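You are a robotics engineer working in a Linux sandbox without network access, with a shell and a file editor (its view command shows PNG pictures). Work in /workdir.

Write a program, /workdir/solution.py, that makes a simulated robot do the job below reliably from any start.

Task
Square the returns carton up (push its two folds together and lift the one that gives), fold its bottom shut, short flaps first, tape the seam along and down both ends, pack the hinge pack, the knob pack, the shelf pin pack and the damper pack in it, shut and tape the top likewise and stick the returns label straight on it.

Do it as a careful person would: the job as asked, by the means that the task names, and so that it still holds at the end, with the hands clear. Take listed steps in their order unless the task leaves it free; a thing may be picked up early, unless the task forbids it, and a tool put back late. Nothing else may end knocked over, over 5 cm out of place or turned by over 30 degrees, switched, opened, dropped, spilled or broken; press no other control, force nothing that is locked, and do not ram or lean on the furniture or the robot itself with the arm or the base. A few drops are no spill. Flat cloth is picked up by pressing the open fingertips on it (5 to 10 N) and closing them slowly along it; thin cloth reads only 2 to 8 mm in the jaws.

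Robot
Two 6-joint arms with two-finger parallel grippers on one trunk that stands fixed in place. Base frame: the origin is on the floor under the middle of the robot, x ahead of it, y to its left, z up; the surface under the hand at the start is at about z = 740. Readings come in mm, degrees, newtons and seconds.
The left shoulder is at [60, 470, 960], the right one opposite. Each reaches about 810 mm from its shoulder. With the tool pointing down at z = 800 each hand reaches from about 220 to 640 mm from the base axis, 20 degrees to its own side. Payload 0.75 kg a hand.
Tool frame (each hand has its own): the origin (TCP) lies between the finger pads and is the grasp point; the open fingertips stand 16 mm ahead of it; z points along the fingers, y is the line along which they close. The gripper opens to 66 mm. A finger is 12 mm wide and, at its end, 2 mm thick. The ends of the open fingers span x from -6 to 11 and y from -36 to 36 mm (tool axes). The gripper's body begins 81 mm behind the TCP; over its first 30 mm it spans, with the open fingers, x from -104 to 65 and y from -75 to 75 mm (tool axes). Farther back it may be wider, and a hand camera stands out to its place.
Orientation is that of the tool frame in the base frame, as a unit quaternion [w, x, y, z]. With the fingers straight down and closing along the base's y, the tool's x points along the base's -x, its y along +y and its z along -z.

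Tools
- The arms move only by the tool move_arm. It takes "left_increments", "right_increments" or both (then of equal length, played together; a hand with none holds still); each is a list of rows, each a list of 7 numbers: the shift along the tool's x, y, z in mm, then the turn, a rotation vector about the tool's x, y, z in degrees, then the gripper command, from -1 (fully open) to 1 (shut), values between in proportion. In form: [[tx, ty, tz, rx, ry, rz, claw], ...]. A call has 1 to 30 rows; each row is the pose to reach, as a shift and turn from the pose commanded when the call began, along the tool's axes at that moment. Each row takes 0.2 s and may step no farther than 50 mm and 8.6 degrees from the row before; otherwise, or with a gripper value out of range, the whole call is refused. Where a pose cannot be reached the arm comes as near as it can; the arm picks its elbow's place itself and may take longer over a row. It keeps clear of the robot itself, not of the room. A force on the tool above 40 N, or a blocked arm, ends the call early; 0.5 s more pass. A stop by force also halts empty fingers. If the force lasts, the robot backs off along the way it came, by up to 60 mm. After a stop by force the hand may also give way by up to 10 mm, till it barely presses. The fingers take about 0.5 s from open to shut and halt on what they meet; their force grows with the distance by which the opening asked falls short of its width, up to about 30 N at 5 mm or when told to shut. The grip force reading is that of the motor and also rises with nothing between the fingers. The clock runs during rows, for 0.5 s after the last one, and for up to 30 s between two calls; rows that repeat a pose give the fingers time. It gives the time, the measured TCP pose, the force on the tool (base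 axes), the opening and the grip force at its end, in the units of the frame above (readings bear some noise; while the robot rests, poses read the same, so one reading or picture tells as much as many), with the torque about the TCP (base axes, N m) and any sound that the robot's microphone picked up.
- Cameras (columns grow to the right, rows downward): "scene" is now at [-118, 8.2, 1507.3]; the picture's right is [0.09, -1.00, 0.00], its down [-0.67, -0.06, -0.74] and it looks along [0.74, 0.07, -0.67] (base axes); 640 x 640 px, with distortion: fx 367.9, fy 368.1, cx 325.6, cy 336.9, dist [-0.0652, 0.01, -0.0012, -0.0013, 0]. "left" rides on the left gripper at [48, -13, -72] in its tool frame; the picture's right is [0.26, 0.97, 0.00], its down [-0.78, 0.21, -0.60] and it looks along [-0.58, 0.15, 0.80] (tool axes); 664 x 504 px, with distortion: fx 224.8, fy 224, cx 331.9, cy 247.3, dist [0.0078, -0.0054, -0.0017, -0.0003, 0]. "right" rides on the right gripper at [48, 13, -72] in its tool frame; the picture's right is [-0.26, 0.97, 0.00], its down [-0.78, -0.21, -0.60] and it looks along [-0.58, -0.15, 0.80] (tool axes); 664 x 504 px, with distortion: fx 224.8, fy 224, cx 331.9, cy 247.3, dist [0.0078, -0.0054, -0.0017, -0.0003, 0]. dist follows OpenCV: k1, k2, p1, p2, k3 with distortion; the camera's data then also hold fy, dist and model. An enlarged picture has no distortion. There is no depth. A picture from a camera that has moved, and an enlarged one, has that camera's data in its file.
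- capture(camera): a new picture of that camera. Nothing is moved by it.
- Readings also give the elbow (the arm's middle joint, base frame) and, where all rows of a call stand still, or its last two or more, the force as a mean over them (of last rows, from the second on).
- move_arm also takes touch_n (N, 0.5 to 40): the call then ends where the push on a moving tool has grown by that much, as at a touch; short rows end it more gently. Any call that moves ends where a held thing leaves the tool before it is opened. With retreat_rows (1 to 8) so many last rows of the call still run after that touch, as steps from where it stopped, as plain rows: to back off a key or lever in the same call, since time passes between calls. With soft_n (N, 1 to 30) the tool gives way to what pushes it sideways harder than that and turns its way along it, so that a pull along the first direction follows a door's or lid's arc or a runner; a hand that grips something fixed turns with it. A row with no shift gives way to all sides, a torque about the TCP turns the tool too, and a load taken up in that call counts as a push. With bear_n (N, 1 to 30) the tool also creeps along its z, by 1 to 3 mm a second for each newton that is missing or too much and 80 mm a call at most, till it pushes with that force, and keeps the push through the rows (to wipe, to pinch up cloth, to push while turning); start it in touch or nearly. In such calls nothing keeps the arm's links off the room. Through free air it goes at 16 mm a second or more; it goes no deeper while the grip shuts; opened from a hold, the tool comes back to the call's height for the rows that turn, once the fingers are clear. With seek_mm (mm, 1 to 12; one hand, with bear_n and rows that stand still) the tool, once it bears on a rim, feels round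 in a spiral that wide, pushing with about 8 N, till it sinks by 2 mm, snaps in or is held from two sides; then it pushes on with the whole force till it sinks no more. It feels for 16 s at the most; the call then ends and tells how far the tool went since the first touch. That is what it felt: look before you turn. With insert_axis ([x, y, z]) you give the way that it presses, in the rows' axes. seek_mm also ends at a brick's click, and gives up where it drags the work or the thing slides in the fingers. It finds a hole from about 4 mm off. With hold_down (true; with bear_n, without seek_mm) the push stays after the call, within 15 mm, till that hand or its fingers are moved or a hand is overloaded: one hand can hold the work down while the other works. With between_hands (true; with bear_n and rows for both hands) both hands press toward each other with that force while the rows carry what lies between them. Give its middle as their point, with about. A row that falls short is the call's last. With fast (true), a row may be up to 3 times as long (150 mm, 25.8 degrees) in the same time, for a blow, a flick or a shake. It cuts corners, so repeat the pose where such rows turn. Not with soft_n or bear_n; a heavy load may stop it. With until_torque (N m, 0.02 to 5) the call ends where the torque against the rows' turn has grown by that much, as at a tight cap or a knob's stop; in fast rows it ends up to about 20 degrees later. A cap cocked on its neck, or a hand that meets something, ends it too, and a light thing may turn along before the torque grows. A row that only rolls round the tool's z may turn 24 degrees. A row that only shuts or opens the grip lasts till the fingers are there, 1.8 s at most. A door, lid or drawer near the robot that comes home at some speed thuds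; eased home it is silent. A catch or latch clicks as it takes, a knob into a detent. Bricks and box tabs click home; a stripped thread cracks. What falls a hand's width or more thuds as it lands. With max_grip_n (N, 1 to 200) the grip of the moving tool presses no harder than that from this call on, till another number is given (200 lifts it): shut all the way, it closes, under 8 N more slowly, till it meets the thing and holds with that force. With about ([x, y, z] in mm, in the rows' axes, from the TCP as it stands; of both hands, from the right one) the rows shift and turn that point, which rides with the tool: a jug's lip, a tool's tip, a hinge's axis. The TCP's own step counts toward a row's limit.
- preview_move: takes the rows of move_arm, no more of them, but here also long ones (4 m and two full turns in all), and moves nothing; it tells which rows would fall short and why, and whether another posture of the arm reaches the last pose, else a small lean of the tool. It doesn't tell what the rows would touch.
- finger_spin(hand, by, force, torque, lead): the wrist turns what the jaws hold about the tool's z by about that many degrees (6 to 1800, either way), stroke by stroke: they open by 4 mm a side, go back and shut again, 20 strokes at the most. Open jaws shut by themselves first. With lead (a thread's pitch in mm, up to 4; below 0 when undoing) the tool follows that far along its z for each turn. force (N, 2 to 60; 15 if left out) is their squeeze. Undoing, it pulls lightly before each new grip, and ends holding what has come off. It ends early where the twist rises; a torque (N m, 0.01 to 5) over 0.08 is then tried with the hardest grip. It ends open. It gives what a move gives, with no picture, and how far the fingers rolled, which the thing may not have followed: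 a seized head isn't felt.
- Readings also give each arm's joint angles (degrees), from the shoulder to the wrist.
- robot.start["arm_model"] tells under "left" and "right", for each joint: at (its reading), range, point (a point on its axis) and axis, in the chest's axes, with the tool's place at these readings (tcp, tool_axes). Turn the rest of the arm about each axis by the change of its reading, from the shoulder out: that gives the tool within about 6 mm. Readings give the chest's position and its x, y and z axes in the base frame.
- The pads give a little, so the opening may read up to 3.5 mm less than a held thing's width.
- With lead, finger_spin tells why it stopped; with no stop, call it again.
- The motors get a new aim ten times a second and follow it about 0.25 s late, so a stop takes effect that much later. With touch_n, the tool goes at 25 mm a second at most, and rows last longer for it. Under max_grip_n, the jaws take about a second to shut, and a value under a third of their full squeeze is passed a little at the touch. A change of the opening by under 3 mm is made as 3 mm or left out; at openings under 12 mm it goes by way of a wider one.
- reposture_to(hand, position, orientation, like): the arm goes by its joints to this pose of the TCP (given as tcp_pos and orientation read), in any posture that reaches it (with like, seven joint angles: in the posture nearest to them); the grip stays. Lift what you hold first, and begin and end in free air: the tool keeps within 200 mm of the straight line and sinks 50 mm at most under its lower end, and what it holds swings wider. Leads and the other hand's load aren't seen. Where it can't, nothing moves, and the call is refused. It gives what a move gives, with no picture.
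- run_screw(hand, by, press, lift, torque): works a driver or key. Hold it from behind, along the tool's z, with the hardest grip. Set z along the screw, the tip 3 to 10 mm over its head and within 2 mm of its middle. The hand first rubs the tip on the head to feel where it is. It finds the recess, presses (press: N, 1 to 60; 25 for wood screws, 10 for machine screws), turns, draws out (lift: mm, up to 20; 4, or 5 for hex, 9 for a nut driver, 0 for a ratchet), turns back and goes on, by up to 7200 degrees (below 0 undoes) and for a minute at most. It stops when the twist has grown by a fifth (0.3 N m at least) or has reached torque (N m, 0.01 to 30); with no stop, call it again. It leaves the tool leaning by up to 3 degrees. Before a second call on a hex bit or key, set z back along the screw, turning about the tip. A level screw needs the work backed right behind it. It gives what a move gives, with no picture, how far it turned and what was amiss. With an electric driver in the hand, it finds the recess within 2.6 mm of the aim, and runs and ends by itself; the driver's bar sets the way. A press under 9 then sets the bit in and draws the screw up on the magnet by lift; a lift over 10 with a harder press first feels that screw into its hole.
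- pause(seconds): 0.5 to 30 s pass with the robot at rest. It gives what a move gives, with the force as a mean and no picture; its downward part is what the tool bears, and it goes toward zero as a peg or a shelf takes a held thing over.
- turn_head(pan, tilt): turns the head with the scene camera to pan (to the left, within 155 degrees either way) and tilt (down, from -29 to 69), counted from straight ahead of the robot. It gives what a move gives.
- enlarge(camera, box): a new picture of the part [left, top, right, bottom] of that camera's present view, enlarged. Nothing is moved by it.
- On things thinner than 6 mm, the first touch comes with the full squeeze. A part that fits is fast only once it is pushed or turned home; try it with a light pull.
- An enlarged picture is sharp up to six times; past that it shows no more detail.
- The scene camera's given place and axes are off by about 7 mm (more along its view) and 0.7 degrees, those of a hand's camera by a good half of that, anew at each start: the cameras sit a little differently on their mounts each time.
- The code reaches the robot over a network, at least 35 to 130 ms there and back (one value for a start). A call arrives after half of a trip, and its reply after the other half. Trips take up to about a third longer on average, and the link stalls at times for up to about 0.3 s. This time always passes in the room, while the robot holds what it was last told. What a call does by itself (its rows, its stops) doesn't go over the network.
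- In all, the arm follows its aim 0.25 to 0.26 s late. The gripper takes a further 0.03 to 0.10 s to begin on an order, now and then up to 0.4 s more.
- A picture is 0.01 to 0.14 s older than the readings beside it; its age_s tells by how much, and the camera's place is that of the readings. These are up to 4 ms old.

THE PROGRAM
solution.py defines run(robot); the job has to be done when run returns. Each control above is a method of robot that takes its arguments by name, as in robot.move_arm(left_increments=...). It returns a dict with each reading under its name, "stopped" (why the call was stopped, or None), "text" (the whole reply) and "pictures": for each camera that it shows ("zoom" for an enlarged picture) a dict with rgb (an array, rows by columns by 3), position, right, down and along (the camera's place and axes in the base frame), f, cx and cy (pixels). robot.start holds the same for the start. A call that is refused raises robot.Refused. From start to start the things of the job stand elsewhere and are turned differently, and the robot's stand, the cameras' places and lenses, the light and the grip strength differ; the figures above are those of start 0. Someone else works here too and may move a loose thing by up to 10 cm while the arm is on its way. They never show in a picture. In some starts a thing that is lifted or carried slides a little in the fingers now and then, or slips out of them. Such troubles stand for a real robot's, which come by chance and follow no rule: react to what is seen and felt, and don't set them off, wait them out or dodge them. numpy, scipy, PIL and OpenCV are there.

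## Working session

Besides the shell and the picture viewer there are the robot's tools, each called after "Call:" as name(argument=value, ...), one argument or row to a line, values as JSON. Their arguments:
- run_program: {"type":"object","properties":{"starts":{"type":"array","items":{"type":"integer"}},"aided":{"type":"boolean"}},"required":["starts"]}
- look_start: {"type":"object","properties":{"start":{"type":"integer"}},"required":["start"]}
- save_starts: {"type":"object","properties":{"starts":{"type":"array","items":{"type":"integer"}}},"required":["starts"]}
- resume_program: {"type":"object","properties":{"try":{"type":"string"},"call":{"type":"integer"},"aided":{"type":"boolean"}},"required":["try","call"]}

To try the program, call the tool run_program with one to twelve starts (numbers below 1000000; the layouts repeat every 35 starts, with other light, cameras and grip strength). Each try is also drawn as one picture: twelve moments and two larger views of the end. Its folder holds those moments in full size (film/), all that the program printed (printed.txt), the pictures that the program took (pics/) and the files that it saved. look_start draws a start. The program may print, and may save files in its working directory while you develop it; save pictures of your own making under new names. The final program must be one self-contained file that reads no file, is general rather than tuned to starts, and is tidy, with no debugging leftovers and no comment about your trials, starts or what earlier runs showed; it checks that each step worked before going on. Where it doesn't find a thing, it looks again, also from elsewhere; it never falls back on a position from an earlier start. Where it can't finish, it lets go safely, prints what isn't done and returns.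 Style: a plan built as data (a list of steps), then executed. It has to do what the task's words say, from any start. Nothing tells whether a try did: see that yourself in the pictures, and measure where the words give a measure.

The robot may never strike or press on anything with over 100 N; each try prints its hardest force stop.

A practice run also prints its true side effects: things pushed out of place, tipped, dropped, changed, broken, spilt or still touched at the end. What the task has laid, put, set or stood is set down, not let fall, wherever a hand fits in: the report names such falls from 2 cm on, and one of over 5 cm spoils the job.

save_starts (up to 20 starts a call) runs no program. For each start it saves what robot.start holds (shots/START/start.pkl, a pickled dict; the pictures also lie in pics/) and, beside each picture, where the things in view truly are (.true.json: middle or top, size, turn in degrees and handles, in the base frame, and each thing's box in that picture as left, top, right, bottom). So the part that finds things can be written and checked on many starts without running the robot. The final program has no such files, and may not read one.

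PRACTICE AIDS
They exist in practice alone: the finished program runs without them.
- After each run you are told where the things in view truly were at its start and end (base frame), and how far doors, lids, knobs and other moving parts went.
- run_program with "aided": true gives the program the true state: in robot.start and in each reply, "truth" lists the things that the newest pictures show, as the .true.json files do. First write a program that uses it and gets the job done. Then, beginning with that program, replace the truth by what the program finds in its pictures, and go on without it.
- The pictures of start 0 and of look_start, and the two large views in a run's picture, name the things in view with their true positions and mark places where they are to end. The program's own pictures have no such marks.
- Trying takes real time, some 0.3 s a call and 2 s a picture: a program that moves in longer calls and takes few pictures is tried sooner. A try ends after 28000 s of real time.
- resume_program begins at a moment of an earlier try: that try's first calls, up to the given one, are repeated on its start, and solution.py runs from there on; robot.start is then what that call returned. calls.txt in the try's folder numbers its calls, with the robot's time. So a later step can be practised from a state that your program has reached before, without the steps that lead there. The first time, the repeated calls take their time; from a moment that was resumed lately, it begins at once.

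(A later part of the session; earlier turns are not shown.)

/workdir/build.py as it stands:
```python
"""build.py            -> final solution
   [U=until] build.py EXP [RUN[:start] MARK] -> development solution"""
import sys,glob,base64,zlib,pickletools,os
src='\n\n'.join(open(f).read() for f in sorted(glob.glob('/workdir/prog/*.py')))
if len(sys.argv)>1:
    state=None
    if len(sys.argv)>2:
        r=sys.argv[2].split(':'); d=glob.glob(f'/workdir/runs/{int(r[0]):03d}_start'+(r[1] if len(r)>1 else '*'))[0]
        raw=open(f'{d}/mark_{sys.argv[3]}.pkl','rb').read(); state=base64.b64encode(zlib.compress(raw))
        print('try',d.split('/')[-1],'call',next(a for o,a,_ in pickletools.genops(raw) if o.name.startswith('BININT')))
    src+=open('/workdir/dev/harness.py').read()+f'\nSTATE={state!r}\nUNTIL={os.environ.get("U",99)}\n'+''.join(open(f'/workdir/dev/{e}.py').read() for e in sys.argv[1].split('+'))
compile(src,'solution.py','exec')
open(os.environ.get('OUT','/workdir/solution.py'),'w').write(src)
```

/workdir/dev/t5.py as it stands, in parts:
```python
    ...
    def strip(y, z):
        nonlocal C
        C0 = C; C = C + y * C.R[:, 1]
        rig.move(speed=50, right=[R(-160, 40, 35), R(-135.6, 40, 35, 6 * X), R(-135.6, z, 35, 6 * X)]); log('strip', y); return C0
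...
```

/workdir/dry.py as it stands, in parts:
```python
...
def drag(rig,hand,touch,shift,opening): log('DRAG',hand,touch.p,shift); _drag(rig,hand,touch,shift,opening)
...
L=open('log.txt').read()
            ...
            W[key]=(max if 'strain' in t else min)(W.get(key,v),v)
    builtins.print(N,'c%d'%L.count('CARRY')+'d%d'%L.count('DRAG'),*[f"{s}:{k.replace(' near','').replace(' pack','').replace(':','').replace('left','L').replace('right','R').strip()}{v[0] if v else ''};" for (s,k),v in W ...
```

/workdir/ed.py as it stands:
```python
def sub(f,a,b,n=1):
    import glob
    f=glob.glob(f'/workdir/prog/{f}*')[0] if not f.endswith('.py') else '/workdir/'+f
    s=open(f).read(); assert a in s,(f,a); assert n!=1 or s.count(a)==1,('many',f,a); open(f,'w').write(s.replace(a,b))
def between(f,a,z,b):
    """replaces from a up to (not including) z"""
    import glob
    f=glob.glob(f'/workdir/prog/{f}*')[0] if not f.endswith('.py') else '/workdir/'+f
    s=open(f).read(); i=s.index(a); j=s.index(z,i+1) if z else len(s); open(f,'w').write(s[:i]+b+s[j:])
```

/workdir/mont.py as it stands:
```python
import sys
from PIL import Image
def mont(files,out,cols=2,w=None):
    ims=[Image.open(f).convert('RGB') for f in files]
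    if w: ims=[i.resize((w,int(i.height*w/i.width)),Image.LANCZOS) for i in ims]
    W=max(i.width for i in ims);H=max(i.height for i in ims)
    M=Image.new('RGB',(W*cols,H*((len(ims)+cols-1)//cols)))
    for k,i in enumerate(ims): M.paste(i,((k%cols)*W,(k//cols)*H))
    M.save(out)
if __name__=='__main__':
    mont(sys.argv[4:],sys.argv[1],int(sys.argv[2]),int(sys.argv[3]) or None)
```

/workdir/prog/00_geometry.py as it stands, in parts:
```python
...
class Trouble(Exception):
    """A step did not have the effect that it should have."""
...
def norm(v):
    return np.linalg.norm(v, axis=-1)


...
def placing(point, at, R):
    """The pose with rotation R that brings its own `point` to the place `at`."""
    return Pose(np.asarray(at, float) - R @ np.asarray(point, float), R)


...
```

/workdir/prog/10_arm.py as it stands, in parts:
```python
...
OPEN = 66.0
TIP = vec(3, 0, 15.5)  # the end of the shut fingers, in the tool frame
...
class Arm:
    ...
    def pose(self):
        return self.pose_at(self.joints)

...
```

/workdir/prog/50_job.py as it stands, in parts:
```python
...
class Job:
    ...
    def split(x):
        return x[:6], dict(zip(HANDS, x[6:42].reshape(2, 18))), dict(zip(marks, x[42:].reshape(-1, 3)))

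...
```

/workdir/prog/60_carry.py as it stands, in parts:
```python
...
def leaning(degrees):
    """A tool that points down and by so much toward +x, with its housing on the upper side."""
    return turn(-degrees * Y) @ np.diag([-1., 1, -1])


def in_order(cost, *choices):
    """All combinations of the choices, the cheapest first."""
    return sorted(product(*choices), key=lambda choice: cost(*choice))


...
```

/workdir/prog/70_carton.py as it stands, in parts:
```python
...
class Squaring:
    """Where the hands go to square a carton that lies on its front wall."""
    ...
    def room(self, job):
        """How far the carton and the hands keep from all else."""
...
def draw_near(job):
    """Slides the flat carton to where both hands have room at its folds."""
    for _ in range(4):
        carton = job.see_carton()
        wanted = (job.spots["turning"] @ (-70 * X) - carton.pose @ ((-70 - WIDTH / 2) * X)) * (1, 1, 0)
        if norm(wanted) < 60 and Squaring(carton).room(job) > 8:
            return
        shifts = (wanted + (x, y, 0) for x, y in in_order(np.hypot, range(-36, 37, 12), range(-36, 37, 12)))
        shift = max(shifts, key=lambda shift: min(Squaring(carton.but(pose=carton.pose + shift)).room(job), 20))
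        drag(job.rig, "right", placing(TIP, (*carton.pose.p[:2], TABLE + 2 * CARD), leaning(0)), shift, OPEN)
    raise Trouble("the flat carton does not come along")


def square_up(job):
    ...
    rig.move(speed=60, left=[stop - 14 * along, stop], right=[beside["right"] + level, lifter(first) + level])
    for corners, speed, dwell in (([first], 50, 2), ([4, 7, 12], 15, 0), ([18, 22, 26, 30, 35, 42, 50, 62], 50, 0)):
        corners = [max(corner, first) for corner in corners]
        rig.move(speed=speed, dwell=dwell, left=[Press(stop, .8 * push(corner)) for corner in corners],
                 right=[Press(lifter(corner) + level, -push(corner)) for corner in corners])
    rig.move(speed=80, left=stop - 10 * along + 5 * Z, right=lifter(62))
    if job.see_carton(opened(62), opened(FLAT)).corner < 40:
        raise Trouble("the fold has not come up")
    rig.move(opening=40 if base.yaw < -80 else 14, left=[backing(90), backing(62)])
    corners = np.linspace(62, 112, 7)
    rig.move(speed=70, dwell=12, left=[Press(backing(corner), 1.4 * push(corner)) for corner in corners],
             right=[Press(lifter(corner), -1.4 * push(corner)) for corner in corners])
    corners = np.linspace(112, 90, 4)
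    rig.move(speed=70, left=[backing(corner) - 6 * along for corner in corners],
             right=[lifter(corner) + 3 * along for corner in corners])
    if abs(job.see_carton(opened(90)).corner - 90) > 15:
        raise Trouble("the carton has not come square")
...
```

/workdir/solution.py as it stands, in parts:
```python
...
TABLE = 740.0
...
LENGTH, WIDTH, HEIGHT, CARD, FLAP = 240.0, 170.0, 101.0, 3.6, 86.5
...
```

```bash
cd /workdir && cat prog/80_tape.py prog/90_plan.py dev/p.py dev/harness.py
```

```text
# ---------------------------------------------------------------------- tape

GRIP_POINT = vec(3, 0, 4)  # where the gun's handle lies between the pads


def gun_hold(lean):
    """The tool's pose in the gun's frame, leaning back along the handle."""
    return placing(GRIP_POINT, (-182, HANDLE_AT[1], -8), leaning(lean) @ turn(180 * Z))


def take_gun(job):
    """Lifts the gun by its handle, lets it settle in the fingers and sees how it then lies there."""
    rig, home = job.rig, job.find("tape gun")
    rig.travel("right", home @ gun_hold(28) + 80 * Z, [home @ gun_hold(28)], opening=44)
    above = rig.right.target
    if apart(job.find("tape gun", rig.look("right")), home) > 20 or norm(rig.right.target.p - above.p) > 1:
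        raise Trouble("the tape gun has been moved")
    job.note("tape gun", home)
    rig.move(speed=80, dwell=1, right=home @ gun_hold(28))
    rig.grip(right=0)
    if abs(rig.width("right") - HANDLE[1]) > 6:
        raise Trouble("the right hand has missed the tape gun's handle")
    job.note_held("right", "tape gun", gun_hold(28))
    rig.move(speed=80, dwell=3, right=home @ gun_hold(28) + 120 * Z)
    rig.grip(15, right=0)
    rig.call("pause", seconds=1)
    rig.grip(right=0)
    see_gun_in_hand(job, gun_hold(48))


def see_gun_in_hand(job, hold):
    rig = job.rig
    views = [rig.look(at=rig.right.pose @ hold.inverse @ ROLL_AT, span=450), rig.look("right")]

    def shape(change):
        return moved(rig.right.pose @ hold.nudged(change).inverse, GUN_SHAPE)

    change, edges, _ = fit_outlines(lambda x: [(view, shape(x), "warm") for view in views],
                                    (4, 1, 4, 1.5, 12, 4), (40, 24, 12, 6, 3))
    if edges < 30:
        raise Trouble("the tape gun does not lie in the hand as it should")
    job.note_held("right", "tape gun", hold.nudged(change))


def put_gun_back(job):
    rig, home = job.rig, job.places["tape gun"]
    pose = home @ gun_hold(35)
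    rig.travel("right", pose + 110 * Z, [pose])
    rig.move(speed=60, right=[pose + 45 * Z, pose])
    job.note_empty("right")
    rig.move(right=pose)
    rig.grip(right=44)
    job.note("tape gun", home)
    rig.move(right=pose + 90 * Z)


def run_gun(job):
    """Rolls the tape up the far end, along the seam and down the near end, while the left hand holds the flaps."""
    rig, pose, hold = job.rig, job.carton.pose, job.held["right"][1]

    def roller(x, z, tilt, force=(0, 0, 0)):
        gun, grip = Pose((x, 0, z), axes(-Y, x=cos(tilt) * X - sin(tilt) * Z)), hold @ GRIP_POINT
        weight, middle, _ = LOADS["tape gun"]
        moment = (np.cross(grip, gun.R.T @ force)[2] - weight * np.cross(middle - grip, gun.R[2])[2]) / 1000
        give = np.sign(moment) * max(abs(moment) - .65, 0) * 9  # the handle pries the jaws open by this angle
        return Press(pose @ gun @ hold.swung(-give * Z, grip), pose.R @ vec(*force), hold.inverse.p)

    def roll(*place, speed=40, **left):
        rig.move(speed=speed, right=roller(*place), **left)

    end, top, tail = END + ROLLER, TOP + ROLLER, -4
    on_seam = pose @ placing(TIP, (-70, 0, TOP), leaning(32))
    beside = pose @ placing(TIP, (-40, 60, TOP), axes((.5, -.87, -1.05), x=Z))
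    rig.travel("left", on_seam + 75 * Z, [on_seam], opening=OPEN)
    rig.move(speed=60, dwell=1, left=Press(on_seam, -16 * Z))
    if (pose.inverse @ rig.left.pose @ TIP)[2] > TOP + 10:
        raise Trouble("the flaps do not go flat")
    job.note_carton(job.carton.but(upper=90))

    rig.travel("right", roller(end + 45, 30, 90), [roller(0, top, 75), roller(-end, 0, 38)])
    roll(end + 14, tail, 96, speed=100)
    roll(end, tail, 96)
    roll(end, tail, 96, (-7.5, 0, 0), left=Press(on_seam, pose.R @ (3, 0, -20)))
    roll(end, 42, 96, (-7.5, 0, 1))
    roll(end + 1.5, 44, 94, left=Press(on_seam, -18 * Z))
    rig.move(speed=40, right=[roller(end, top + 5, 90), roller(112, top + 5, 88)])
    roll(112, top, 88, (0, 0, -9))
    roll(30, top, 86, (-1.2, 0, -9))

    rig.move(speed=80, left=[on_seam, on_seam + pose.R @ (-20, 0, 50)])
    rig.travel("left", beside + 50 * Z, [beside], opening=0)
    rig.move(speed=60, left=[beside, Press(beside, -18 * Z)])
    roll(-114, top, 68, (-1.2, 0, -9))
    rig.move(speed=40, right=[roller(-114, top + 4, 60), roller(-end - 5, top + 4, 42), roller(-end - 5, 38, 36)])
    roll(-end, 38, 35, (8, 0, 0), left=Press(beside, pose.R @ (-3, 0, -18)))
    roll(-end, tail, 35, (8, 0, -1))

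    rig.heard = ""
    for tilt in (42, 47, 51, 55, 59):  # tips the blade into the tape
        if "snap" not in rig.heard:
            roll(-END - max(ROLLER, 29 * sin(tilt - 24.4)), tail, tilt, (6, 0, 0))
    roll(-end - 10, tail, 50, left=Press(beside, -18 * Z))
    rig.move(speed=80, right=[roller(-end - 45, 0, 56), roller(-end - 45, 60, 60) - 170 * pose.R[:, 1]])
    rig.move(left=[beside, beside + pose.R @ (0, 40, 60)])


def check_tape(job):
    rig, pose = job.rig, job.see_carton().pose
    seam = [(x, y, TOP) for x in range(-114, 115, 6) for y in (-7, 7)]
    tails = {end: [(end * END, y, z) for z in range(22, 48, 5) for y in (-7, 7)] for end in ENDS.values()}
    near = rig.last_view
    rig.travel("right", pose @ Pose((190, -30, 60), axes((-.2, .3, -1), x=X)))
    for part, view, points in (("seam", near, seam), ("near end", near, tails[-1]), ("far end", rig.look("right"), tails[1])):
        if view.shows("tape", pose @ points).mean() < .85:
            raise Trouble(f"the tape does not cover the {part}")


def tape(job):
    take_gun(job)
    job.see_carton()
    run_gun(job)
    put_gun_back(job)
    check_tape(job)


# --------------------------------------------------------------------- label

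def label_ways(job):
    """The ways to bring the label from the feeder to the carton: hand, hold, tool poses at the feeder, goal."""
    rig, source = job.rig, job.places["label"]
    for hand, pitch, side, flap in product(HANDS, (27, 33, 40), (1, -1), (NEAR, FAR)):
        end = ENDS[hand]
        hold = placing((3, 0, 9), -48 * X, axes((cos(pitch), 0, -sin(pitch)), x=side * end * Y))
        goal = job.carton.pose @ Pose((0, 44 * flap, TOP), turn((90 + 90 * end) * Z))
        way = [source @ (hold + shift) for shift in ((-35, 0, 15), (-20, 0, 0), (0, 0, 0), (-100, 0, 50))]
        if (rig.room_for(hand, way, ["label"], 34) > 6
                and rig.room_for(hand, [goal @ hold + 50 * Z, goal @ hold + 4 * Z], ["carton"], 0) > 6):
            yield hand, hold, way, goal


def see_label(job, near):
    """The label's pose, if it is seen about there."""
    view = job.rig.look(at=near.p, span=330)
    pose = near.slid(fit_outlines(lambda x: [(view, moved(near.slid(x), LABEL_SHAPE), "white")],
                                  (15, 15, 10), (40, 20, 8, 3))[0])
    return pose if view.agreement(moved(pose, LABEL_SHAPE), "white") > .7 else None


def stick_label(job):
    rig = job.rig
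    job.see_carton()
    for name, shift in (("turning", 0), ("aside", (-40, -70, 0))):
        if not next(label_ways(job), None):
            job.spots[name] = job.spots["turning"] + shift
            shove(job, name)
    for hand in HANDS:
        rig.travel(hand, REST)
    source = job.find("label")
    hand, hold, way, goal = next(label_ways(job), [None] * 4)
    if not hand:
        raise Unreachable("no hand can take the label")
    other = other_hand(hand)

    rig.travel(hand, way[0], way[1:], opening=34)
    rig.move(speed=40, **{hand: way[1:3]})
    rig.grip(**{hand: 0})
    rig.move(speed=35, **{hand: way[3]})
    job.note_held(hand, "label", hold)
    rig.travel(hand, goal @ hold + 50 * Z, [goal @ hold])
    rig.move(speed=60, **{hand: goal @ hold + 25 * Z})
    seen = see_label(job, goal + 25 * Z)
    if not seen:
        raise Trouble("the label is not in the fingers")
    hold = seen.inverse @ rig.arms[hand].target
    rig.move(speed=40, **{hand: [goal @ hold + 25 * Z, goal @ hold + 4 * Z]})

    def dab(x, height, force=0):
        return Press(goal @ placing(TIP, (x, 0, height), from_end(1, 72 if other == "right" else 35, 180)), -force * Z)

    rig.travel(other, dab(40, 40), opening=44)
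    rig.move(speed=50, **{other: [dab(40, 2), dab(40, 0, 12)]})
    rig.grip(**{hand: 10})
    job.note_empty(hand)
    rig.move(speed=30, **{hand: goal @ (hold + (-30, 0, 10))})
    rig.move(**{hand: goal @ (hold + (-130, 0, 40)), other: [dab(40, 2), dab(40, 15)]})
    for x in (0, -40):
        rig.move(speed=70, dwell=2, **{other: [dab(x, 15), dab(x, 2), dab(x, 0, 12)]})
        rig.move(**{other: [dab(x, 2), dab(x, 15)]})
    rig.move(**{other: dab(150, 70)})
    seen = see_label(job, goal)
    if not seen or abs(wrap(seen.yaw - goal.yaw)) > 6:
        raise Trouble("the label does not lie straight on the carton")
# ------------------------------------------------------------------ the plan

def clear_hands(job):
    """Puts down what the hands hold and takes the arms out of the way."""
    rig = job.rig
    for hand, arm in rig.arms.items():
        name, hold = job.held.get(hand, (None, None))
        if name != "label" and rig.width(hand) < 10:
            job.note_empty(hand)
        away = arm.target - 40 * arm.target.R[:, 2] + 25 * Z
        if hand not in job.held and rig.clearance(hand, arm.goal)[0] < 15 and np.isfinite(rig.room_for(hand, [arm.target, away])):
            rig.move(speed=80, opening=max(arm.opening, min(rig.width(hand) + 14, OPEN)), **{hand: [arm.target, away]})
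    for hand, (name, hold) in list(job.held.items()):
        if name == "tape gun":
            put_gun_back(job)
        elif name in PACKS:
            rig.travel(hand, job.places[name] @ hold + 60 * Z)
            set_down(job, job.places[name], 60)
    for hand in HANDS:
        rig.travel(hand, REST)


def closing(end):
    return [
        (f"fold the short flaps of the {end} in", fold_short_flaps),
        (f"fold the far long flap of the {end} over them", crease_long_flap, FAR),
        (f"fold the near long flap of the {end} over them", crease_long_flap, NEAR),
        (f"press the {end} shut", press_long_flaps),
        (f"turn the {end}'s seam toward the tape gun", shove, "taping"),
        (f"tape the {end}", tape),
    ]


PLAN = [  # what is done, the function that does and checks it, and its arguments
    ("look the table over", survey),
    ("make room for the carton", make_room),
    ("draw the flat carton within reach", draw_near),
    ("square the carton up", square_up),
    ("stand it bottom up", stand_up),
    *closing("bottom"),
    ("slide it to where it can be turned over", shove, "turning"),
    ("turn it upright", turn_over),
    *[(f"pack the {name}", pack, name) for name in PACKS],
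    *closing("top"),
    ("stick the label on", stick_label),
    ("take the hands away", clear_hands),
]
ATTEMPTS = 3


def carry_out(job, title, action, *arguments):
    """Does one step, anew after trouble; tells whether it worked."""
    for _ in range(ATTEMPTS):
        try:
            action(job, *arguments)
            return True
        except (Trouble, job.rig.robot.Refused) as trouble:
            print(f"{title}: {trouble}")
        try:
            clear_hands(job)
        except (Trouble, job.rig.robot.Refused) as trouble:
            print(f"letting go: {trouble}")
    return False


def run(robot):
    job = Job(robot)
    for number, step in enumerate(PLAN):
        if not carry_out(job, *step):
            print("Not done:", "; ".join(title for title, *_ in PLAN[number:]))
            return
    print("Done.")
def print(*a): log('PRINT', *a); builtins.print(*a)
def fresh(): return {k: SPY.truth[k] for k in getattr(SPY, 'fresh', [])}
def true_place(name, T):
    k = {'tape gun': 'red tape gun', 'label': 'returns label'}.get(name, name)
    if k not in T: return None
    P = Pose(T[k]['centre'], turn((T[k]['yaw'] + 90 * (name == 'label')) * Z))
    return P @ Pose((141.5, -50, 0)) if name == 'tape gun' else P
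def brief(P): return f'({P.p[0]:.0f},{P.p[1]:.0f},{P.yaw:.0f})'
def delta(A, B): return f'err({A.p[0] - B.p[0]:.1f},{A.p[1] - B.p[1]:.1f},{wrap(A.yaw - B.yaw, 180):.1f})'
def ints(a): return ','.join(f'{x:.0f}' for x in a)
if 'DRY' not in globals():
    _look = Rig.look
    def look(s, camera='scene', at=None, span=500):
        v = _look(s, camera, at, span); v.n = SPY.n
        ok, png = cv2.imencode('.png', v.rgb)
        with open('views.pkl', 'ab') as f: pickle.dump((SPY.n, camera, {**SPY.picture, 'rgb': png}, v.pose, {h: (a.joints, a.pose) for h, a in s.arms.items()}, fresh()), f)
        return v
    Rig.look = look
    _find = Job.find
    def find(s, name, *views):
        P = _find(s, name, *views); Q = true_place(name, SPY.truth)
        if s.rig.left.camera: log(f'  #{SPY.n} {name} {brief(P)}', Q and delta(P, Q) + '?' * (true_place(name, fresh()) is None))
        return P
    Job.find = find
    _see = Job.see_carton
    def see(s, *g, **k):
        n0 = SPY.n; g = g or (s.carton,)
        with open('sees.pkl', 'ab') as f: pickle.dump((n0, g, k.get('hands', ())), f)
        C = _see(s, *g, **k); Q = carton_truth(fresh(), C.pose.yaw) if fresh() else None
        if s.rig.left.camera: log(f'  #{SPY.n} carton {brief(C.pose)} c{C.corner:.0f} [{ints(C.upper)}]', Q and f'{delta(C.pose, Q.pose)} c{Q.corner:.0f} [{ints(Q.upper)}]' + (f' TILT {Q.tilt:.0f}' if getattr(Q, 'tilt', 0) > 2 else ''))
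        return C
    Job.see_carton = see
    _cal = calibrate
    def calibrate(job, *a):
        t = time.process_time(); _cal(job, *a); log(f'  cal {time.process_time() - t:.0f}s head', job.rig.head_error, *[f'\n   {h} {a.error} {a.camera.p}' for h, a in job.rig.arms.items()])
    _feel = feel_level
    def feel_level(rig, hand, pose):
        h = _feel(rig, hand, pose); log(f'  #{SPY.n} feel {hand} {h:.1f}'); return h
    _gun = see_gun_in_hand
    def see_gun_in_hand(job, hold):
        _gun(job, hold); h = job.held['right'][1]; d = gun_hold(48).inverse @ h; g = SPY.truth.get('red tape gun'); G = job.rig.right.pose @ h.inverse
        log(f'  #{SPY.n} hold', d.p, turn_of(d.R), 'w', job.rig.width('right'), *(('err', G @ vec(-141.5, 50, 0) - g['centre'], G @ vec(-235, 32, 0) - g['handles'][0]) if g else ()))
    _lab = see_label
    def see_label(job, near):
        P = _lab(job, near); Q = true_place('label', fresh()); log(f'  #{SPY.n} label', P and delta(P, near), 'true', P and Q and delta(P, Q)); return P
def experiment(job, rig):
    for i, step in enumerate(PLAN):
        if getattr(job, 'step', 0) <= i < UNTIL:
            log(f'-{i} {step[0]} #{SPY.n} t{SPY.t:.0f}')
            pickle.dump((SPY.n, JOB), open(f'mark_{i}.pkl', 'wb'))
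            if not carry_out(job, *step): log('GAVE UP'); return
            job.step = i + 1
    pickle.dump((SPY.n, JOB), open(f'mark_{job.step}.pkl', 'wb')); log(f'END #{SPY.n} t{SPY.t:.0f}')

# ======================================================= development harness
import base64, builtins, json, os, pickle, sys, time, traceback, types, zlib
from PIL import Image
np.set_printoptions(precision=1, suppress=True, linewidth=220)
_mod = types.ModuleType('sol'); sys.modules['sol'] = _mod
for _n, _c in list(globals().items()):
    if isinstance(_c, type) and _c.__module__ == Pose.__module__ and _n != 'Pose':
        _c.__module__ = 'sol'; setattr(_mod, _n, _c)
Pose.__module__ = 'sol'; _mod.Pose = Pose
Rig.__getstate__ = lambda s: {k: v for k, v in s.__dict__.items() if k != 'robot'}
View.__getstate__ = lambda s: {**{k: v for k, v in s.__dict__.items() if k in ('told', 'pose', 'lens', 'distortion', 'balance')}, 'value': np.zeros((len(s.value), 0))}
Rig.heard = ''
def log(*a):
    with open('log.txt', 'a') as f: builtins.print(*a, file=f)
class Spy:
    def __init__(s, robot, n=0):
        s.robot, s.n, s.start, s.Refused, s.t = robot, n, robot.start, robot.Refused, robot.start.get('t', 0)
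        s.truth = {t['name']: t for t in robot.start.get('truth', [])}; s.picture = None; s.keep = False
    def __getattr__(s, name):
        def call(**k):
            s.n += 1
            try: r = getattr(s.robot, name)(**k)
            except s.robot.Refused as e:
                log(f'#{s.n} REFUSED {name}: {str(e)[:200]}'); raise
            s.t = r.get('t', s.t)
            if 'truth' in r: s.truth = {**s.truth, **{t['name']: t for t in r['truth']}}; s.fresh = [t['name'] for t in r['truth']]
            extra = [l for l in r['text'].split('\n') if l.strip() and not l.startswith(('t:', 'left_', 'right_', 'chest', 'head pan', 'right joints', 'left joints', 'stops so far'))]
            if extra and name not in ('capture', 'enlarge', 'turn_head'): log(f'#{s.n} {name}:', *[e[:200] for e in extra])
            for p in (r.get('pictures') or {}).values(): s.picture = p
            with open('calls.pkl', 'ab') as f: pickle.dump((s.n, name, k, {a: b for a, b in r.items() if a != 'pictures' or s.keep}), f)
            return r
        return call
def true_carton(T):
    """pose (z toward the carton's top) and corner angle"""
    g = lambda n: T.get('returns carton' + n)
    pts = {}
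    for w, d in (('front', (0, -1)), ('back', (0, 1)), ('left', (-1, 0)), ('right', (1, 0))):
        for e, u in (('top', 1), ('bottom', -1)):
            if g(f' {w} {e} flap'): pts[(d[0] * 121.8, d[1] * 86.8, u * (50.5 if d[1] else 46.9))] = g(f' {w} {e} flap')['pivot']
        t = g('' if w == 'front' else f' {w} wall')
        if t: pts[(d[0] * 121.8, d[1] * 86.8, 0)] = t['centre']
    if len(pts) < 4: return None
    A = np.array(list(pts)) * (-1, 1, 1); B = np.array(list(pts.values()), float)
    R = Rotation.align_vectors(B - B.mean(0), A - A.mean(0))[0].as_matrix()
    return Pose(B.mean(0) - R @ A.mean(0), R)
def tr(*names):
    T = SPY.truth
    log('    T', *[f"{''.join(w[:2] if w in('back',) else w[0] for w in k.split()[2:4])}={t['now']:.0f}" for k, t in sorted(T.items(), key=lambda kv: kv[0].split()[::-1]) if 'now' in t and abs(t['now']) > 2.5 and k in SPY.fresh and 'right wall' not in k and 'back wall' not in k],
        *[f"| {k.split()[-2][:3]}{k.split()[-1][:3]} {np.array(t['centre']).astype(int)} y{t['yaw']:.0f} t{t['tilt']:.0f}" for k, t in T.items() if k in ('returns carton',) + names])
def st(note='', hands=HANDS):
    out = []
    for h in ([hands] if isinstance(hands, str) else hands):
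        a = RIG.arms[h]
        out.append(f"{h[0]} {a.pose.p.round().astype(int)} e{(a.pose.p - a.target.p)} q{np.round(a.joints - a.goal, 1)} F{np.round(RIG.readings[h + '_ft_force']).astype(int)} w{RIG.width(h)}")
    log(f'#{SPY.n} t{SPY.t:.0f} {note}:', ' ; '.join(out))
def pic(name, at=None, span=500, camera='scene'):
    if at is not None and RIG.overview is None: RIG.look()
    v = RIG.look(camera, None if at is None else np.array(at, float), span)
    Image.fromarray(v.rgb).save(name + '.png'); pickle.dump((SPY.picture, v.pose, RIG.arms, SPY.truth), open(name + '.pkl', 'wb'))
    return v
def mark(name):
    os.makedirs('marks', exist_ok=True); pickle.dump((SPY.n, JOB), open(f'mark_{name}.pkl', 'wb')); log(f'== mark {name} #{SPY.n} t{SPY.t:.0f}')
_leg = Rig.leg
def _checked_leg(arm, state, waypoint):
    way = _leg(arm, state, waypoint); c, r = arm.balls(way[:, :6], None, NOTHING)
    for name, boxes in RIG.obstacles.items():
        g = min([(box_distance(b, c) - r).min() for b in boxes], default=99)
        if g < (-5 if name == 'table' else 2) and name != 'carton' and not (name in LOOKS and norm((JOB.places[name] @ BULKS[name][-2 if name == 'tape gun' else 0][0]) - c[:, 0]).min() < (95 if name == 'label' else 70) and (name not in PACKS or arm.opening > 55 or arm.opening == 22)): log(f'    !! #{SPY.n + 1} {arm.name} near {name}: {g:.0f}'); os.environ.get('B') and log('ball', [np.unravel_index((box_distance(b, c) - r).argmin(), c.shape[:2])[1] for b in boxes], [(box_distance(b, c) - r).min().round() for b in boxes], arm.pose_at(way[-1, :6]).p)
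    if strain(arm, way[-1, :6]) > 10: log(f'    !! #{SPY.n + 1} {arm.name} strain {strain(arm, way[-1, :6]):.1f}')
    return way
Rig.leg = staticmethod(_checked_leg)
_move = Rig.move
def _checked_move(s, *a, **k):
    out = _move(s, *a, **k); (c, r), (d, e) = s.left.balls(s.left.goal), s.right.balls(s.right.goal)
    g = (norm(c[0][:, None] - d[0]) - r[:, None] - e).min()
    if g < 5: log(f'    !! #{SPY.n} arms {g:.0f} apart')
    return out
Rig.move = _checked_move
KNOWN = {'left': [.45, .4, -.35, -3.0, .45, -1.5, 0, -2, 1.7, .2, 0, -.45], 'right': [.4, -.35, .3, -1.9, 1.6, -1.3, 5.5, 1, -1.7, -.2, -.1, .4]}
def run(robot):
    global SPY, JOB, RIG
    if STATE:
        n, JOB = pickle.loads(zlib.decompress(base64.b64decode(STATE))); SPY = Spy(robot, n); JOB.rig.robot = SPY; JOB.rig.read(robot.start)
    else:
        SPY = Spy(robot); JOB = Job(SPY)
    RIG = JOB.rig
    try: experiment(JOB, RIG)
    except Exception:
        log(traceback.format_exc()[-1500:])
        try: pic('fail'); tr()
        except Exception: pass
def strain(arm, q):
    places, ax, links = arm.chain(q)
    t = sum(w * np.cross(ax[1], places[k] + links[k] @ p - places[1])[2] for k, p, w in LINK_WEIGHTS) / 1000
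    return -t + (arm.torques(q, -arm.load[0] * Z, arm.load[1])[1] if arm.load else 0)
def carton_truth(T, near=-60):
    P = true_carton(T)
    if P is None: return None
    a = T['returns carton left wall']['now'] if 'returns carton left wall' in T else T.get('returns carton right wall', {'now': 90})['now']
    if abs(P.R[2, 2]) < .5 or P.p[2] < 780:
        b = T.get('returns carton back wall'); c = T.get('returns carton'); l = T.get('returns carton left wall')
        if c: e = turn(c['yaw'] * Z) @ X; p = np.array(c['centre']) + 85 * cos(a) * e
        elif b and l: e = unit((np.array(b['centre']) - l['centre']) * (1, 1, 0)); p = np.array(b['centre']) - 85 * cos(a) * e
        else: return None
        return Carton(Pose(p, axes(-np.cross(Z, e), x=e)), a)
    g = lambda w, e: T.get(f'returns carton {w} {e} flap', {})
    zs = {e: np.mean([g(w, e)['pivot'][2] for w in ('front', 'back', 'left', 'right') if g(w, e)] or [P.p[2]]) for e in ('top', 'bottom')}
    end = max(zs, key=zs.get); Q = Pose(P.p, turn((wrap(P.yaw - near, 180) + near) * Z)); fl = np.zeros(4)
    mid = lambda w: np.mean([np.array(q) for q in [g(w, 'top').get('pivot'), g(w, 'bottom').get('pivot'), T.get('returns carton' + ('' if w == 'front' else f' {w} wall'), {}).get('centre')] if q is not None] or [np.full(3, np.nan)], 0)
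    d, f = mid('right') - mid('left'), mid('back') - mid('front'); corner = a if end == 'bottom' else 180 - a
    if np.isfinite(d).all(): Q = Pose((mid('right') + mid('left')) / 2, turn((wrap(angle_of(*d[:2]) - near, 180) + near) * Z))
    elif np.isfinite(f).all(): Q = Pose((mid('back') + mid('front')) / 2, turn((wrap(angle_of(*f[:2]) - corner - near, 180) + near) * Z))
    for w in ('front', 'back', 'left', 'right'):
        if g(w, end): fl[int(round(angle_of(*(Q.inverse @ g(w, end)['pivot'])[:2]) / 90) + 1) % 4] = g(w, end)['now']
    out = Carton(Q, corner, fl, 0 if P.p[2] > 830 else 90); out.tilt = np.degrees(np.arccos(abs(P.R[2, 2]))); out.z = P.p[2]
    return out
```

```bash
cd /workdir && cat ed.py lab.py last.sh kin.py; ls runs | tail -5
```

```text
def sub(f,a,b,n=1):
    import glob
    f=glob.glob(f'/workdir/prog/{f}*')[0] if not f.endswith('.py') else '/workdir/'+f
    s=open(f).read(); assert a in s,(f,a); assert n!=1 or s.count(a)==1,('many',f,a); open(f,'w').write(s.replace(a,b))
def between(f,a,z,b):
    """replaces from a up to (not including) z"""
    import glob
    f=glob.glob(f'/workdir/prog/{f}*')[0] if not f.endswith('.py') else '/workdir/'+f
    s=open(f).read(); i=s.index(a); j=s.index(z,i+1) if z else len(s); open(f,'w').write(s[:i]+b+s[j:])
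import glob as _g
for _f in sorted(_g.glob('/workdir/prog/*.py'))+['/workdir/dev/harness.py']: exec(compile(open(_f).read(),_f,'exec'))
log=print
def rd(n): return _g.glob(f'/workdir/runs/{n:03d}_*')[0] if isinstance(n,int) else f'/workdir/runs/{n[0]:03d}_start{n[1]}'
def ld(n,name): return pickle.load(open(f'{rd(n)}/{name}.pkl','rb'))
def calls(n):
    out=[]
    with open(rd(n)+'/calls.pkl','rb') as f:
        while True:
            try: out.append(pickle.load(f))
            except EOFError: return out
def ldview(n,name):
    p,pose,arms,T=ld(n,name); v=View(p); v.pose=pose; return v,arms,T
def sheet(ims,cols,w=None,out='/workdir/my/m.png'):
    if w: ims=[cv2.resize(i,(w,int(i.shape[0]*w/i.shape[1])),interpolation=cv2.INTER_AREA) for i in ims]
    W=max(i.shape[1] for i in ims);H=max(i.shape[0] for i in ims)
    M=np.zeros((H*((len(ims)+cols-1)//cols),W*cols,3),np.uint8)
    for k,i in enumerate(ims): M[(k//cols)*H:(k//cols)*H+i.shape[0],(k%cols)*W:(k%cols)*W+i.shape[1]]=i
    Image.fromarray(M).save(out)
def sketch(im,view,shape,col=(0,255,0)):
    for solid in shape:
        cv2.polylines(im,[cv2.convexHull(np.round(np.clip(view.pixels(solid),-5000,5000)*8).astype(np.int32))],True,col,1,cv2.LINE_AA,3)
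    return im
def truth_of(n):
    T={}
    for f in _g.glob(f'/workdir/shots/{n}/pics/*.true.json'):
        d=json.load(open(f)); d=d if isinstance(d,list) else d.get('things',d)
        for t in d: T[t['name']]=t
    return T
def layout_of(n):
    """true poses of the things of layout n (None where the aid doesn't list them)"""
    T=truth_of(n%35); L={}
    P=lambda k,a=0: Pose(T[k]['centre'],turn((T[k]['yaw']+a)*Z))
    b=T['returns carton back wall']; l=T['returns carton left wall']
    e=unit((np.array(b['centre'])-l['centre'])*(1,1,0)); mid=np.array(b['centre'])-85*e
    L['carton']=Pose((mid[0],mid[1],746.6),axes(-np.cross(Z,e),x=e))
    for k in PACKS: L[k]=P(k) if k in T else None
    L['label']=P('returns label',90) if 'returns label' in T else (P('label feeder',90)@Pose((-26,0,38)) if 'label feeder' in T else None)
    L['tape gun']=P('red tape gun')@Pose((141.5,-50,0)) if 'red tape gun' in T else None
    return L
d=$(ls -d /workdir/runs/* | sort -V | tail -1); [ -n "$R" ] && d=$(ls -d /workdir/runs/$R); cd $d; c=$1; w=$2; shift; shift; rm -f ../../my/m.png
F=$(for f in "$@" fail; do ls -v $f.png 2>/dev/null; done); [ -n "$F" ] && python3 ../../mont.py ../../my/m.png $c $w $F; grep -v '^ *[~^]*$' log.txt | cut -c1-${W:-230} | tail -${N:-40}; date +%T
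"""margins of a step: kin(step, carton, ...) -> per hand (reach margin, joint margin, strain, furniture gap)"""
exec(open('/workdir/lab.py').read())
Rig.leg=staticmethod(_leg)
class KRig(Rig):
    def __init__(s):
        s.arms={h:Arm(h) for h in HANDS}; s.left,s.right=s.arms['left'],s.arms['right']; s.obstacles=dict(FURNITURE); s.heard=''; s.Q={h:[] for h in HANDS}; s.gap=99
    def travel(s,hand,goal,then=(),opening=None):
        a=s.arms[hand]; a.goal=a.joints=goal if isinstance(goal,np.ndarray) else s.posture_for(hand,[goal,*then]); s.Q[hand].append(a.goal); a.opening=a.opening if opening is None else opening
    def move(s,speed=0,dwell=0,opening=None,**paths):
        for h,p in paths.items():
            a=s.arms[h]; w=a.track(a.goal,p if isinstance(p,list) else [p]); s.Q[h]+=list(w); a.goal=a.joints=w[-1]; a.opening=a.opening if opening is None else opening
        (c, r), (d, e) = s.left.balls(s.left.goal), s.right.balls(s.right.goal); s.gap=min(s.gap,(norm(c[0][:, None] - d[0]) - r[:, None] - e).min())
    def grip(s,force=0,**o):
        for h in o: s.arms[h].opening=o[h]
    def call(s,*a,**k): pass
def kin(step,carton,*args,spots={},held=None):
    job=Job.__new__(Job); job.rig=rig=KRig(); job.held={}; job.packed={}; job.spots=spots; job.carton=carton; job.places={}
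    def see(*g,**k): job.carton=(g or [job.carton])[0]; return job.carton
    job.see_carton=see
    if held: job.note_held('right','tape gun',held)
    try: step(job,*args)
    except Unreachable as e: return 'X'+str(e).split()[1][0]
    out=''
    for h,a in rig.arms.items():
        Q=np.array(rig.Q[h]); W=a.chain(Q)[0][4]-a.shoulder; m=np.minimum(Q-LIMITS[:,0],LIMITS[:,1]-Q).min(0)
        out+=f"{h[0]}{606-norm(W).max():.0f}/q{m.argmin()+1}:{m.min():.0f}/s{max(strain(a,q) for q in Q[::3]):.1f}/w{np.abs(Q[:,4]).min():.0f} "
    return out+f'g{rig.gap:.0f}'
S=lambda x,y,yaw: Pose((x,y,0),turn(yaw*Z))
051_start0
052_start0
053_start0
054_start0
055_start0
```

View /workdir/start0/pics/000_scene.png

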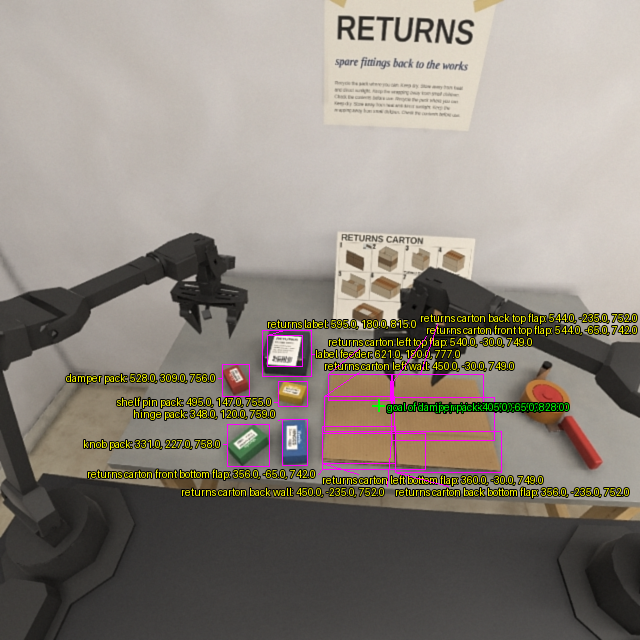

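```bash
cd /workdir && python3 - <<'E'
from ed import *
sub('70','opening=40 if base.yaw < -80','opening=40 if work.base.yaw < -80')
between('70','        if norm(wanted) < 60 and','    raise Trouble("the flat carton','''        if norm(wanted) < 60 and Squaring(carton).room(job) > 8:
            return
        shifts = (wanted + (x, y, 0) for x, y in in_order(np.hypot, range(-36, 49, 12), range(-60, 37, 12)))
        shift = max(shifts, key=lambda shift: min(Squaring(carton.but(pose=carton.pose + shift)).room(job), 20))
        if norm(shift) < 15:
            return
        drag(job.rig, "right", placing(TIP, (*carton.pose.p[:2], TABLE + 2 * CARD), leaning(0)), shift, OPEN)
''')
sub('dry.py',"L[len(L.split('Traceback')[0]):][-500:].strip())","L[len(L.split('Traceback')[0]):].strip().split('\\n')[-1][-200:])")
E
time python3 dry.py 0; python3 dry.py 9 23
```

```text
0 c5d2 15:L singular; 21:L shelf pin-5.0; 23:arms  apart1.0; END #319 t1001 
9 c6d1 3:carton stand-7.0; 21:L shelf pin-5.0; PRINT stick the label on: the left hand cannot work at [410. -97. 823.]
23 c3d5 3:carton stand1.0; 3:L label-14.0; 4:L label-21.0; 9:R stand-2.0; 10:R stand-25.0; 15:L singular; PRINT pack the shelf pin pack: there is no way to put the shelf pin pack in the carton
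real	0m14.212s
user	0m13.984s
sys	0m0.212s
```

```bash
cd /workdir && U=5 python3 build.py p && (timeout 570 python3 dry.py all > my/dry.txt 2>&1 &)
```

```text
(no output)
```

Call:
run_program(
  starts=[0,1,2],
  aided=true,
)

```text
start 0: the program ran to its end; ended at 194 s after 88 calls; force stops 0; side effects: none; picture: runs/056_start0/film.png
truly, at the start (base frame, mm): returns carton middle [450.0, -65.0, 742.0], turned -90.0 degrees; hinge pack middle [348.0, 120.0, 759.0], turned -171.0 degrees; returns carton inside top [405.0, -65.0, 828.0], turned -90.0 degrees; knob pack middle [331.0, 227.0, 758.0], turned 142.0 degrees; shelf pin pack middle [495.0, 147.0, 755.0], turned -100.0 degrees; damper pack middle [528.0, 309.0, 756.0], turned 36.0 degrees; returns label middle [595.0, 180.0, 815.0], turned -90.0 degrees; returns carton front bottom flap middle [356.0, -65.0, 742.0], turned to 0.0 degrees (shut 90.0, open 0.0); returns carton left bottom flap middle [360.0, -30.0, 749.0], turned to 0.0 degrees (shut 90.0, open 0.0); returns carton back bottom flap middle [356.0, -235.0, 752.0], turned to 0.0 degrees (shut 90.0, open 0.0); label feeder middle [621.0, 180.0, 777.0], turned -90.0 degrees; returns carton left wall middle [450.0, -30.0, 749.0], turned to 2.0 degrees (shut 90.0, open 0.0); returns carton back wall middle [450.0, -235.0, 752.0], turned to 178.0 degrees (shut 90.0, open 0.0); returns carton left top flap middle [540.0, -30.0, 749.0], turned to 0.0 degrees (shut 90.0, open 0.0); returns carton front top flap middle [544.0, -65.0, 742.0], turned to 0.0 degrees (shut 90.0, open 0.0); returns carton back top flap middle [544.0, -235.0, 752.0], turned to 0.0 degrees (shut 90.0, open 0.0)
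truly, at the end (base frame, mm): returns carton middle [305.0, -23.0, 876.0], turned -87.0 degrees; hinge pack middle [372.0, 306.0, 759.0], turned 135.0 degrees; returns carton inside top [392.0, -18.0, 921.0], turned -87.0 degrees; knob pack middle [364.0, 156.0, 758.0], turned 142.0 degrees; shelf pin pack middle [495.0, 147.0, 755.0], turned -100.0 degrees; returns label middle [595.0, 180.0, 815.0], turned -90.0 degrees; returns carton left wall middle [386.0, 92.0, 876.0], turned to 82.1 degrees (shut 90.0, open 0.0); returns carton right wall middle [397.0, -152.0, 876.0], turned to 82.1 degrees (shut 90.0, open 0.0); returns carton left bottom flap middle [386.0, 92.0, 966.0], turned to -0.0 degrees (shut 90.0, open 0.0); returns carton right bottom flap middle [397.0, -152.0, 966.0], turned to -0.0 degrees (shut 90.0, open 0.0); returns carton left top flap middle [386.0, 92.0, 787.0], turned to -0.0 degrees (shut 90.0, open 0.0); returns carton right top flap middle [397.0, -152.0, 787.0], turned to 0.0 degrees (shut 90.0, open 0.0); returns carton back wall middle [478.0, -38.0, 876.0], turned to 97.9 degrees (shut 90.0, open 0.0); returns carton back bottom flap middle [478.0, -38.0, 970.0], turned to 0.1 degrees (shut 90.0, open 0.0); returns carton back top flap middle [478.0, -38.0, 783.0], turned to 0.1 degrees (shut 90.0, open 0.0); returns carton front bottom flap middle [305.0, -23.0, 970.0], turned to 0.2 degrees (shut 90.0, open 0.0)
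truly, parts that move: returns carton front bottom flap turns from 90 (shut) to 0 (open) degrees: 0 at the start, 0 to 0.3 on the way, 0.2 at the end; returns carton left bottom flap turns from 90 (shut) to 0 (open) degrees: 0 at the start, 0 to 0 on the way, -0 at the end; returns carton back bottom flap turns from 90 (shut) to 0 (open) degrees: 0 at the start, 0 to 0.1 on the way, 0.1 at the end; returns carton left wall turns from 90 (shut) to 0 (open) degrees: 2 at the start, 2 to 117.3 on the way, 82.1 at the end; returns carton back wall turns from 90 (shut) to 0 (open) degrees: 178 at the start, 62.7 to 178 on the way, 97.9 at the end; returns carton left top flap turns from 90 (shut) to 0 (open) degrees: 0 at the start, 0 to 0 on the way, -0 at the end; returns carton front top flap turns from 90 (shut) to 0 (open) degrees: 0 at the start, 0 to 0.3 on the way, 0.3 at the end; returns carton back top flap turns from 90 (shut) to 0 (open) degrees: 0 at the start, 0 to 0.1 on the way, 0.1 at the end

start 1: the program ran to its end; ended at 208 s after 97 calls; force stops 0; side effects: none; picture: runs/056_start1/film.png
truly, at the start (base frame, mm): hinge pack middle [349.0, 91.0, 759.0], turned -108.0 degrees; returns carton inside top [390.0, -152.0, 828.0], turned -85.0 degrees; knob pack middle [336.0, 215.0, 758.0], turned 22.0 degrees; shelf pin pack middle [470.0, 79.0, 755.0], turned 24.0 degrees; damper pack middle [534.0, 251.0, 756.0], turned 80.0 degrees; returns label middle [619.0, 118.0, 815.0], turned -98.0 degrees; returns carton left bottom flap middle [342.0, -121.0, 749.0], turned to 0.0 degrees (shut 90.0, open 0.0); returns carton front bottom flap middle [341.0, -156.0, 742.0], turned to 0.0 degrees (shut 90.0, open 0.0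); returns carton left wall middle [432.0, -114.0, 749.0], turned to 2.0 degrees (shut 90.0, open 0.0); returns carton back bottom flap middle [355.0, -326.0, 752.0], turned to 0.0 degrees (shut 90.0, open 0.0); returns carton left top flap middle [521.0, -106.0, 749.0], turned to 0.0 degrees (shut 90.0, open 0.0); returns carton front top flap middle [528.0, -141.0, 742.0], turned to 0.0 degrees (shut 90.0, open 0.0); returns carton back wall middle [448.0, -318.0, 752.0], turned to 178.0 degrees (shut 90.0, open 0.0); returns carton back top flap middle [542.0, -310.0, 752.0], turned to 0.0 degrees (shut 90.0, open 0.0)
truly, at the end (base frame, mm): returns carton middle [302.0, -20.0, 876.0], turned -88.0 degrees; hinge pack middle [303.0, 305.0, 759.0], turned -179.0 degrees; returns carton inside top [389.0, -17.0, 921.0], turned -88.0 degrees; knob pack middle [336.0, 215.0, 758.0], turned 22.0 degrees; shelf pin pack middle [410.0, 304.0, 755.0], turned -90.0 degrees; damper pack middle [534.0, 251.0, 756.0], turned 80.0 degrees; returns label middle [619.0, 118.0, 815.0], turned -98.0 degrees; returns carton left wall middle [384.0, 93.0, 876.0], turned to 82.0 degrees (shut 90.0, open 0.0); returns carton right wall middle [394.0, -150.0, 876.0], turned to 82.0 degrees (shut 90.0, open 0.0); returns carton left bottom flap middle [384.0, 93.0, 966.0], turned to -0.0 degrees (shut 90.0, open 0.0); returns carton right bottom flap middle [393.0, -150.0, 966.0], turned to -0.0 degrees (shut 90.0, open 0.0); returns carton left top flap middle [384.0, 93.0, 787.0], turned to -0.0 degrees (shut 90.0, open 0.0); returns carton right top flap middle [393.0, -150.0, 787.0], turned to -0.0 degrees (shut 90.0, open 0.0); returns carton back wall middle [475.0, -37.0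, 876.0], turned to 98.0 degrees (shut 90.0, open 0.0); returns carton back bottom flap middle [475.0, -37.0, 970.0], turned to 0.1 degrees (shut 90.0, open 0.0); returns carton back top flap middle [475.0, -37.0, 783.0], turned to 0.0 degrees (shut 90.0, open 0.0)
truly, parts that move: returns carton left bottom flap turns from 90 (shut) to 0 (open) degrees: 0 at the start, 0 to 0 on the way, -0 at the end; returns carton front bottom flap turns from 90 (shut) to 0 (open) degrees: 0 at the start, 0 to 0.1 on the way, 0 at the end; returns carton left wall turns from 90 (shut) to 0 (open) degrees: 2 at the start, 2 to 118.1 on the way, 82 at the end; returns carton back bottom flap turns from 90 (shut) to 0 (open) degrees: 0 at the start, 0 to 0.1 on the way, 0.1 at the end; returns carton left top flap turns from 90 (shut) to 0 (open) degrees: 0 at the start, 0 to 0 on the way, -0 at the end; returns carton front top flap turns from 90 (shut) to 0 (open) degrees: 0 at the start, 0 to 0.2 on the way, 0.2 at the end; returns carton back wall turns from 90 (shut) to 0 (open) degrees: 178 at the start, 61.9 to 178 on the way, 98 at the end; returns carton back top flap turns from 90 (shut) to 0 (open) degrees: 0 at the start, 0 to 0 on the way, 0 at the end

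start 2: the program ran to its end; ended at 292 s after 135 calls; force stops 0; side effects: none; picture: runs/056_start2/film.png
truly, at the start (base frame, mm): returns carton middle [300.0, -183.0, 742.0], turned -96.0 degrees; hinge pack middle [283.0, 33.0, 759.0], turned -32.0 degrees; returns carton inside top [256.0, -178.0, 828.0], turned -96.0 degrees; knob pack middle [225.0, 182.0, 758.0], turned -178.0 degrees; shelf pin pack middle [531.0, -153.0, 755.0], turned 126.0 degrees; damper pack middle [367.0, 186.0, 756.0], turned 93.0 degrees; returns label middle [530.0, 114.0, 815.0], turned -72.0 degrees; returns carton back top flap middle [376.0, -361.0, 752.0], turned to 0.0 degrees (shut 90.0, open 0.0); returns carton back wall middle [283.0, -352.0, 752.0], turned to 178.0 degrees (shut 90.0, open 0.0); label feeder middle [555.0, 122.0, 777.0], turned -72.0 degrees; returns carton front top flap middle [393.0, -192.0, 742.0], turned to 0.0 degrees (shut 90.0, open 0.0); returns carton left top flap middle [393.0, -157.0, 749.0], turned to 0.0 degrees (shut 90.0, open 0.0); returns carton left wall middle [303.0, -148.0, 749.0], turned to 2.0 degrees (shut 90.0, open 0.0); returns carton back bottom flap middle [189.0, -342.0, 752.0], turned to 0.0 degrees (shut 90.0, open 0.0); red tape gun middle [374.0, -626.0, 769.0], turned 10.0 degrees; returns carton left bottom flap middle [214.0, -139.0, 749.0], turned to 0.0 degrees (shut 90.0, open 0.0)
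truly, at the end (base frame, mm): returns carton middle [274.0, -34.0, 876.0], turned -88.0 degrees; hinge pack middle [308.0, 306.0, 759.0], turned 90.0 degrees; returns carton inside top [361.0, -32.0, 921.0], turned -88.0 degrees; knob pack middle [225.0, 182.0, 758.0], turned -178.0 degrees; shelf pin pack middle [398.0, 307.0, 755.0], turned -90.0 degrees; damper pack middle [367.0, 186.0, 756.0], turned 93.0 degrees; returns label middle [530.0, 114.0, 815.0], turned -72.0 degrees; returns carton left wall middle [357.0, 79.0, 876.0], turned to 82.2 degrees (shut 90.0, open 0.0); returns carton right wall middle [364.0, -165.0, 876.0], turned to 82.2 degrees (shut 90.0, open 0.0); returns carton left bottom flap middle [357.0, 79.0, 966.0], turned to -0.0 degrees (shut 90.0, open 0.0); returns carton right bottom flap middle [364.0, -165.0, 966.0], turned to -0.0 degrees (shut 90.0, open 0.0); returns carton left top flap middle [357.0, 79.0, 787.0], turned to -0.0 degrees (shut 90.0, open 0.0); returns carton right top flap middle [364.0, -165.0, 787.0], turned to -0.0 degrees (shut 90.0, open 0.0); returns carton back wall middle [447.0, -52.0, 876.0], turned to 97.8 degrees (shut 90.0, open 0.0); label feeder middle [555.0, 122.0, 777.0], turned -72.0 degrees; returns carton back bottom flap middle [446.0, -52.0, 970.0], turned to 0.2 degrees (shut 90.0, open 0.0)
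truly, parts that move: returns carton back top flap turns from 90 (shut) to 0 (open) degrees: 0 at the start, 0 to 0.1 on the way, 0.1 at the end; returns carton back wall turns from 90 (shut) to 0 (open) degrees: 178 at the start, 61.3 to 178 on the way, 97.8 at the end; returns carton front top flap turns from 90 (shut) to 0 (open) degrees: 0 at the start, 0 to 0.1 on the way, 0.1 at the end; returns carton left top flap turns from 90 (shut) to 0 (open) degrees: 0 at the start, 0 to 0 on the way, -0 at the end; returns carton left wall turns from 90 (shut) to 0 (open) degrees: 2 at the start, 2 to 118.7 on the way, 82.2 at the end; returns carton back bottom flap turns from 90 (shut) to 0 (open) degrees: 0 at the start, 0 to 0.2 on the way, 0.2 at the end; returns carton left bottom flap turns from 90 (shut) to 0 (open) degrees: 0 at the start, 0 to 0 on the way, -0 at the end; returns carton front bottom flap turns from 90 (shut) to 0 (open) degrees: 0 at the start, 0 to 0.3 on the way, 0.3 at the end
```

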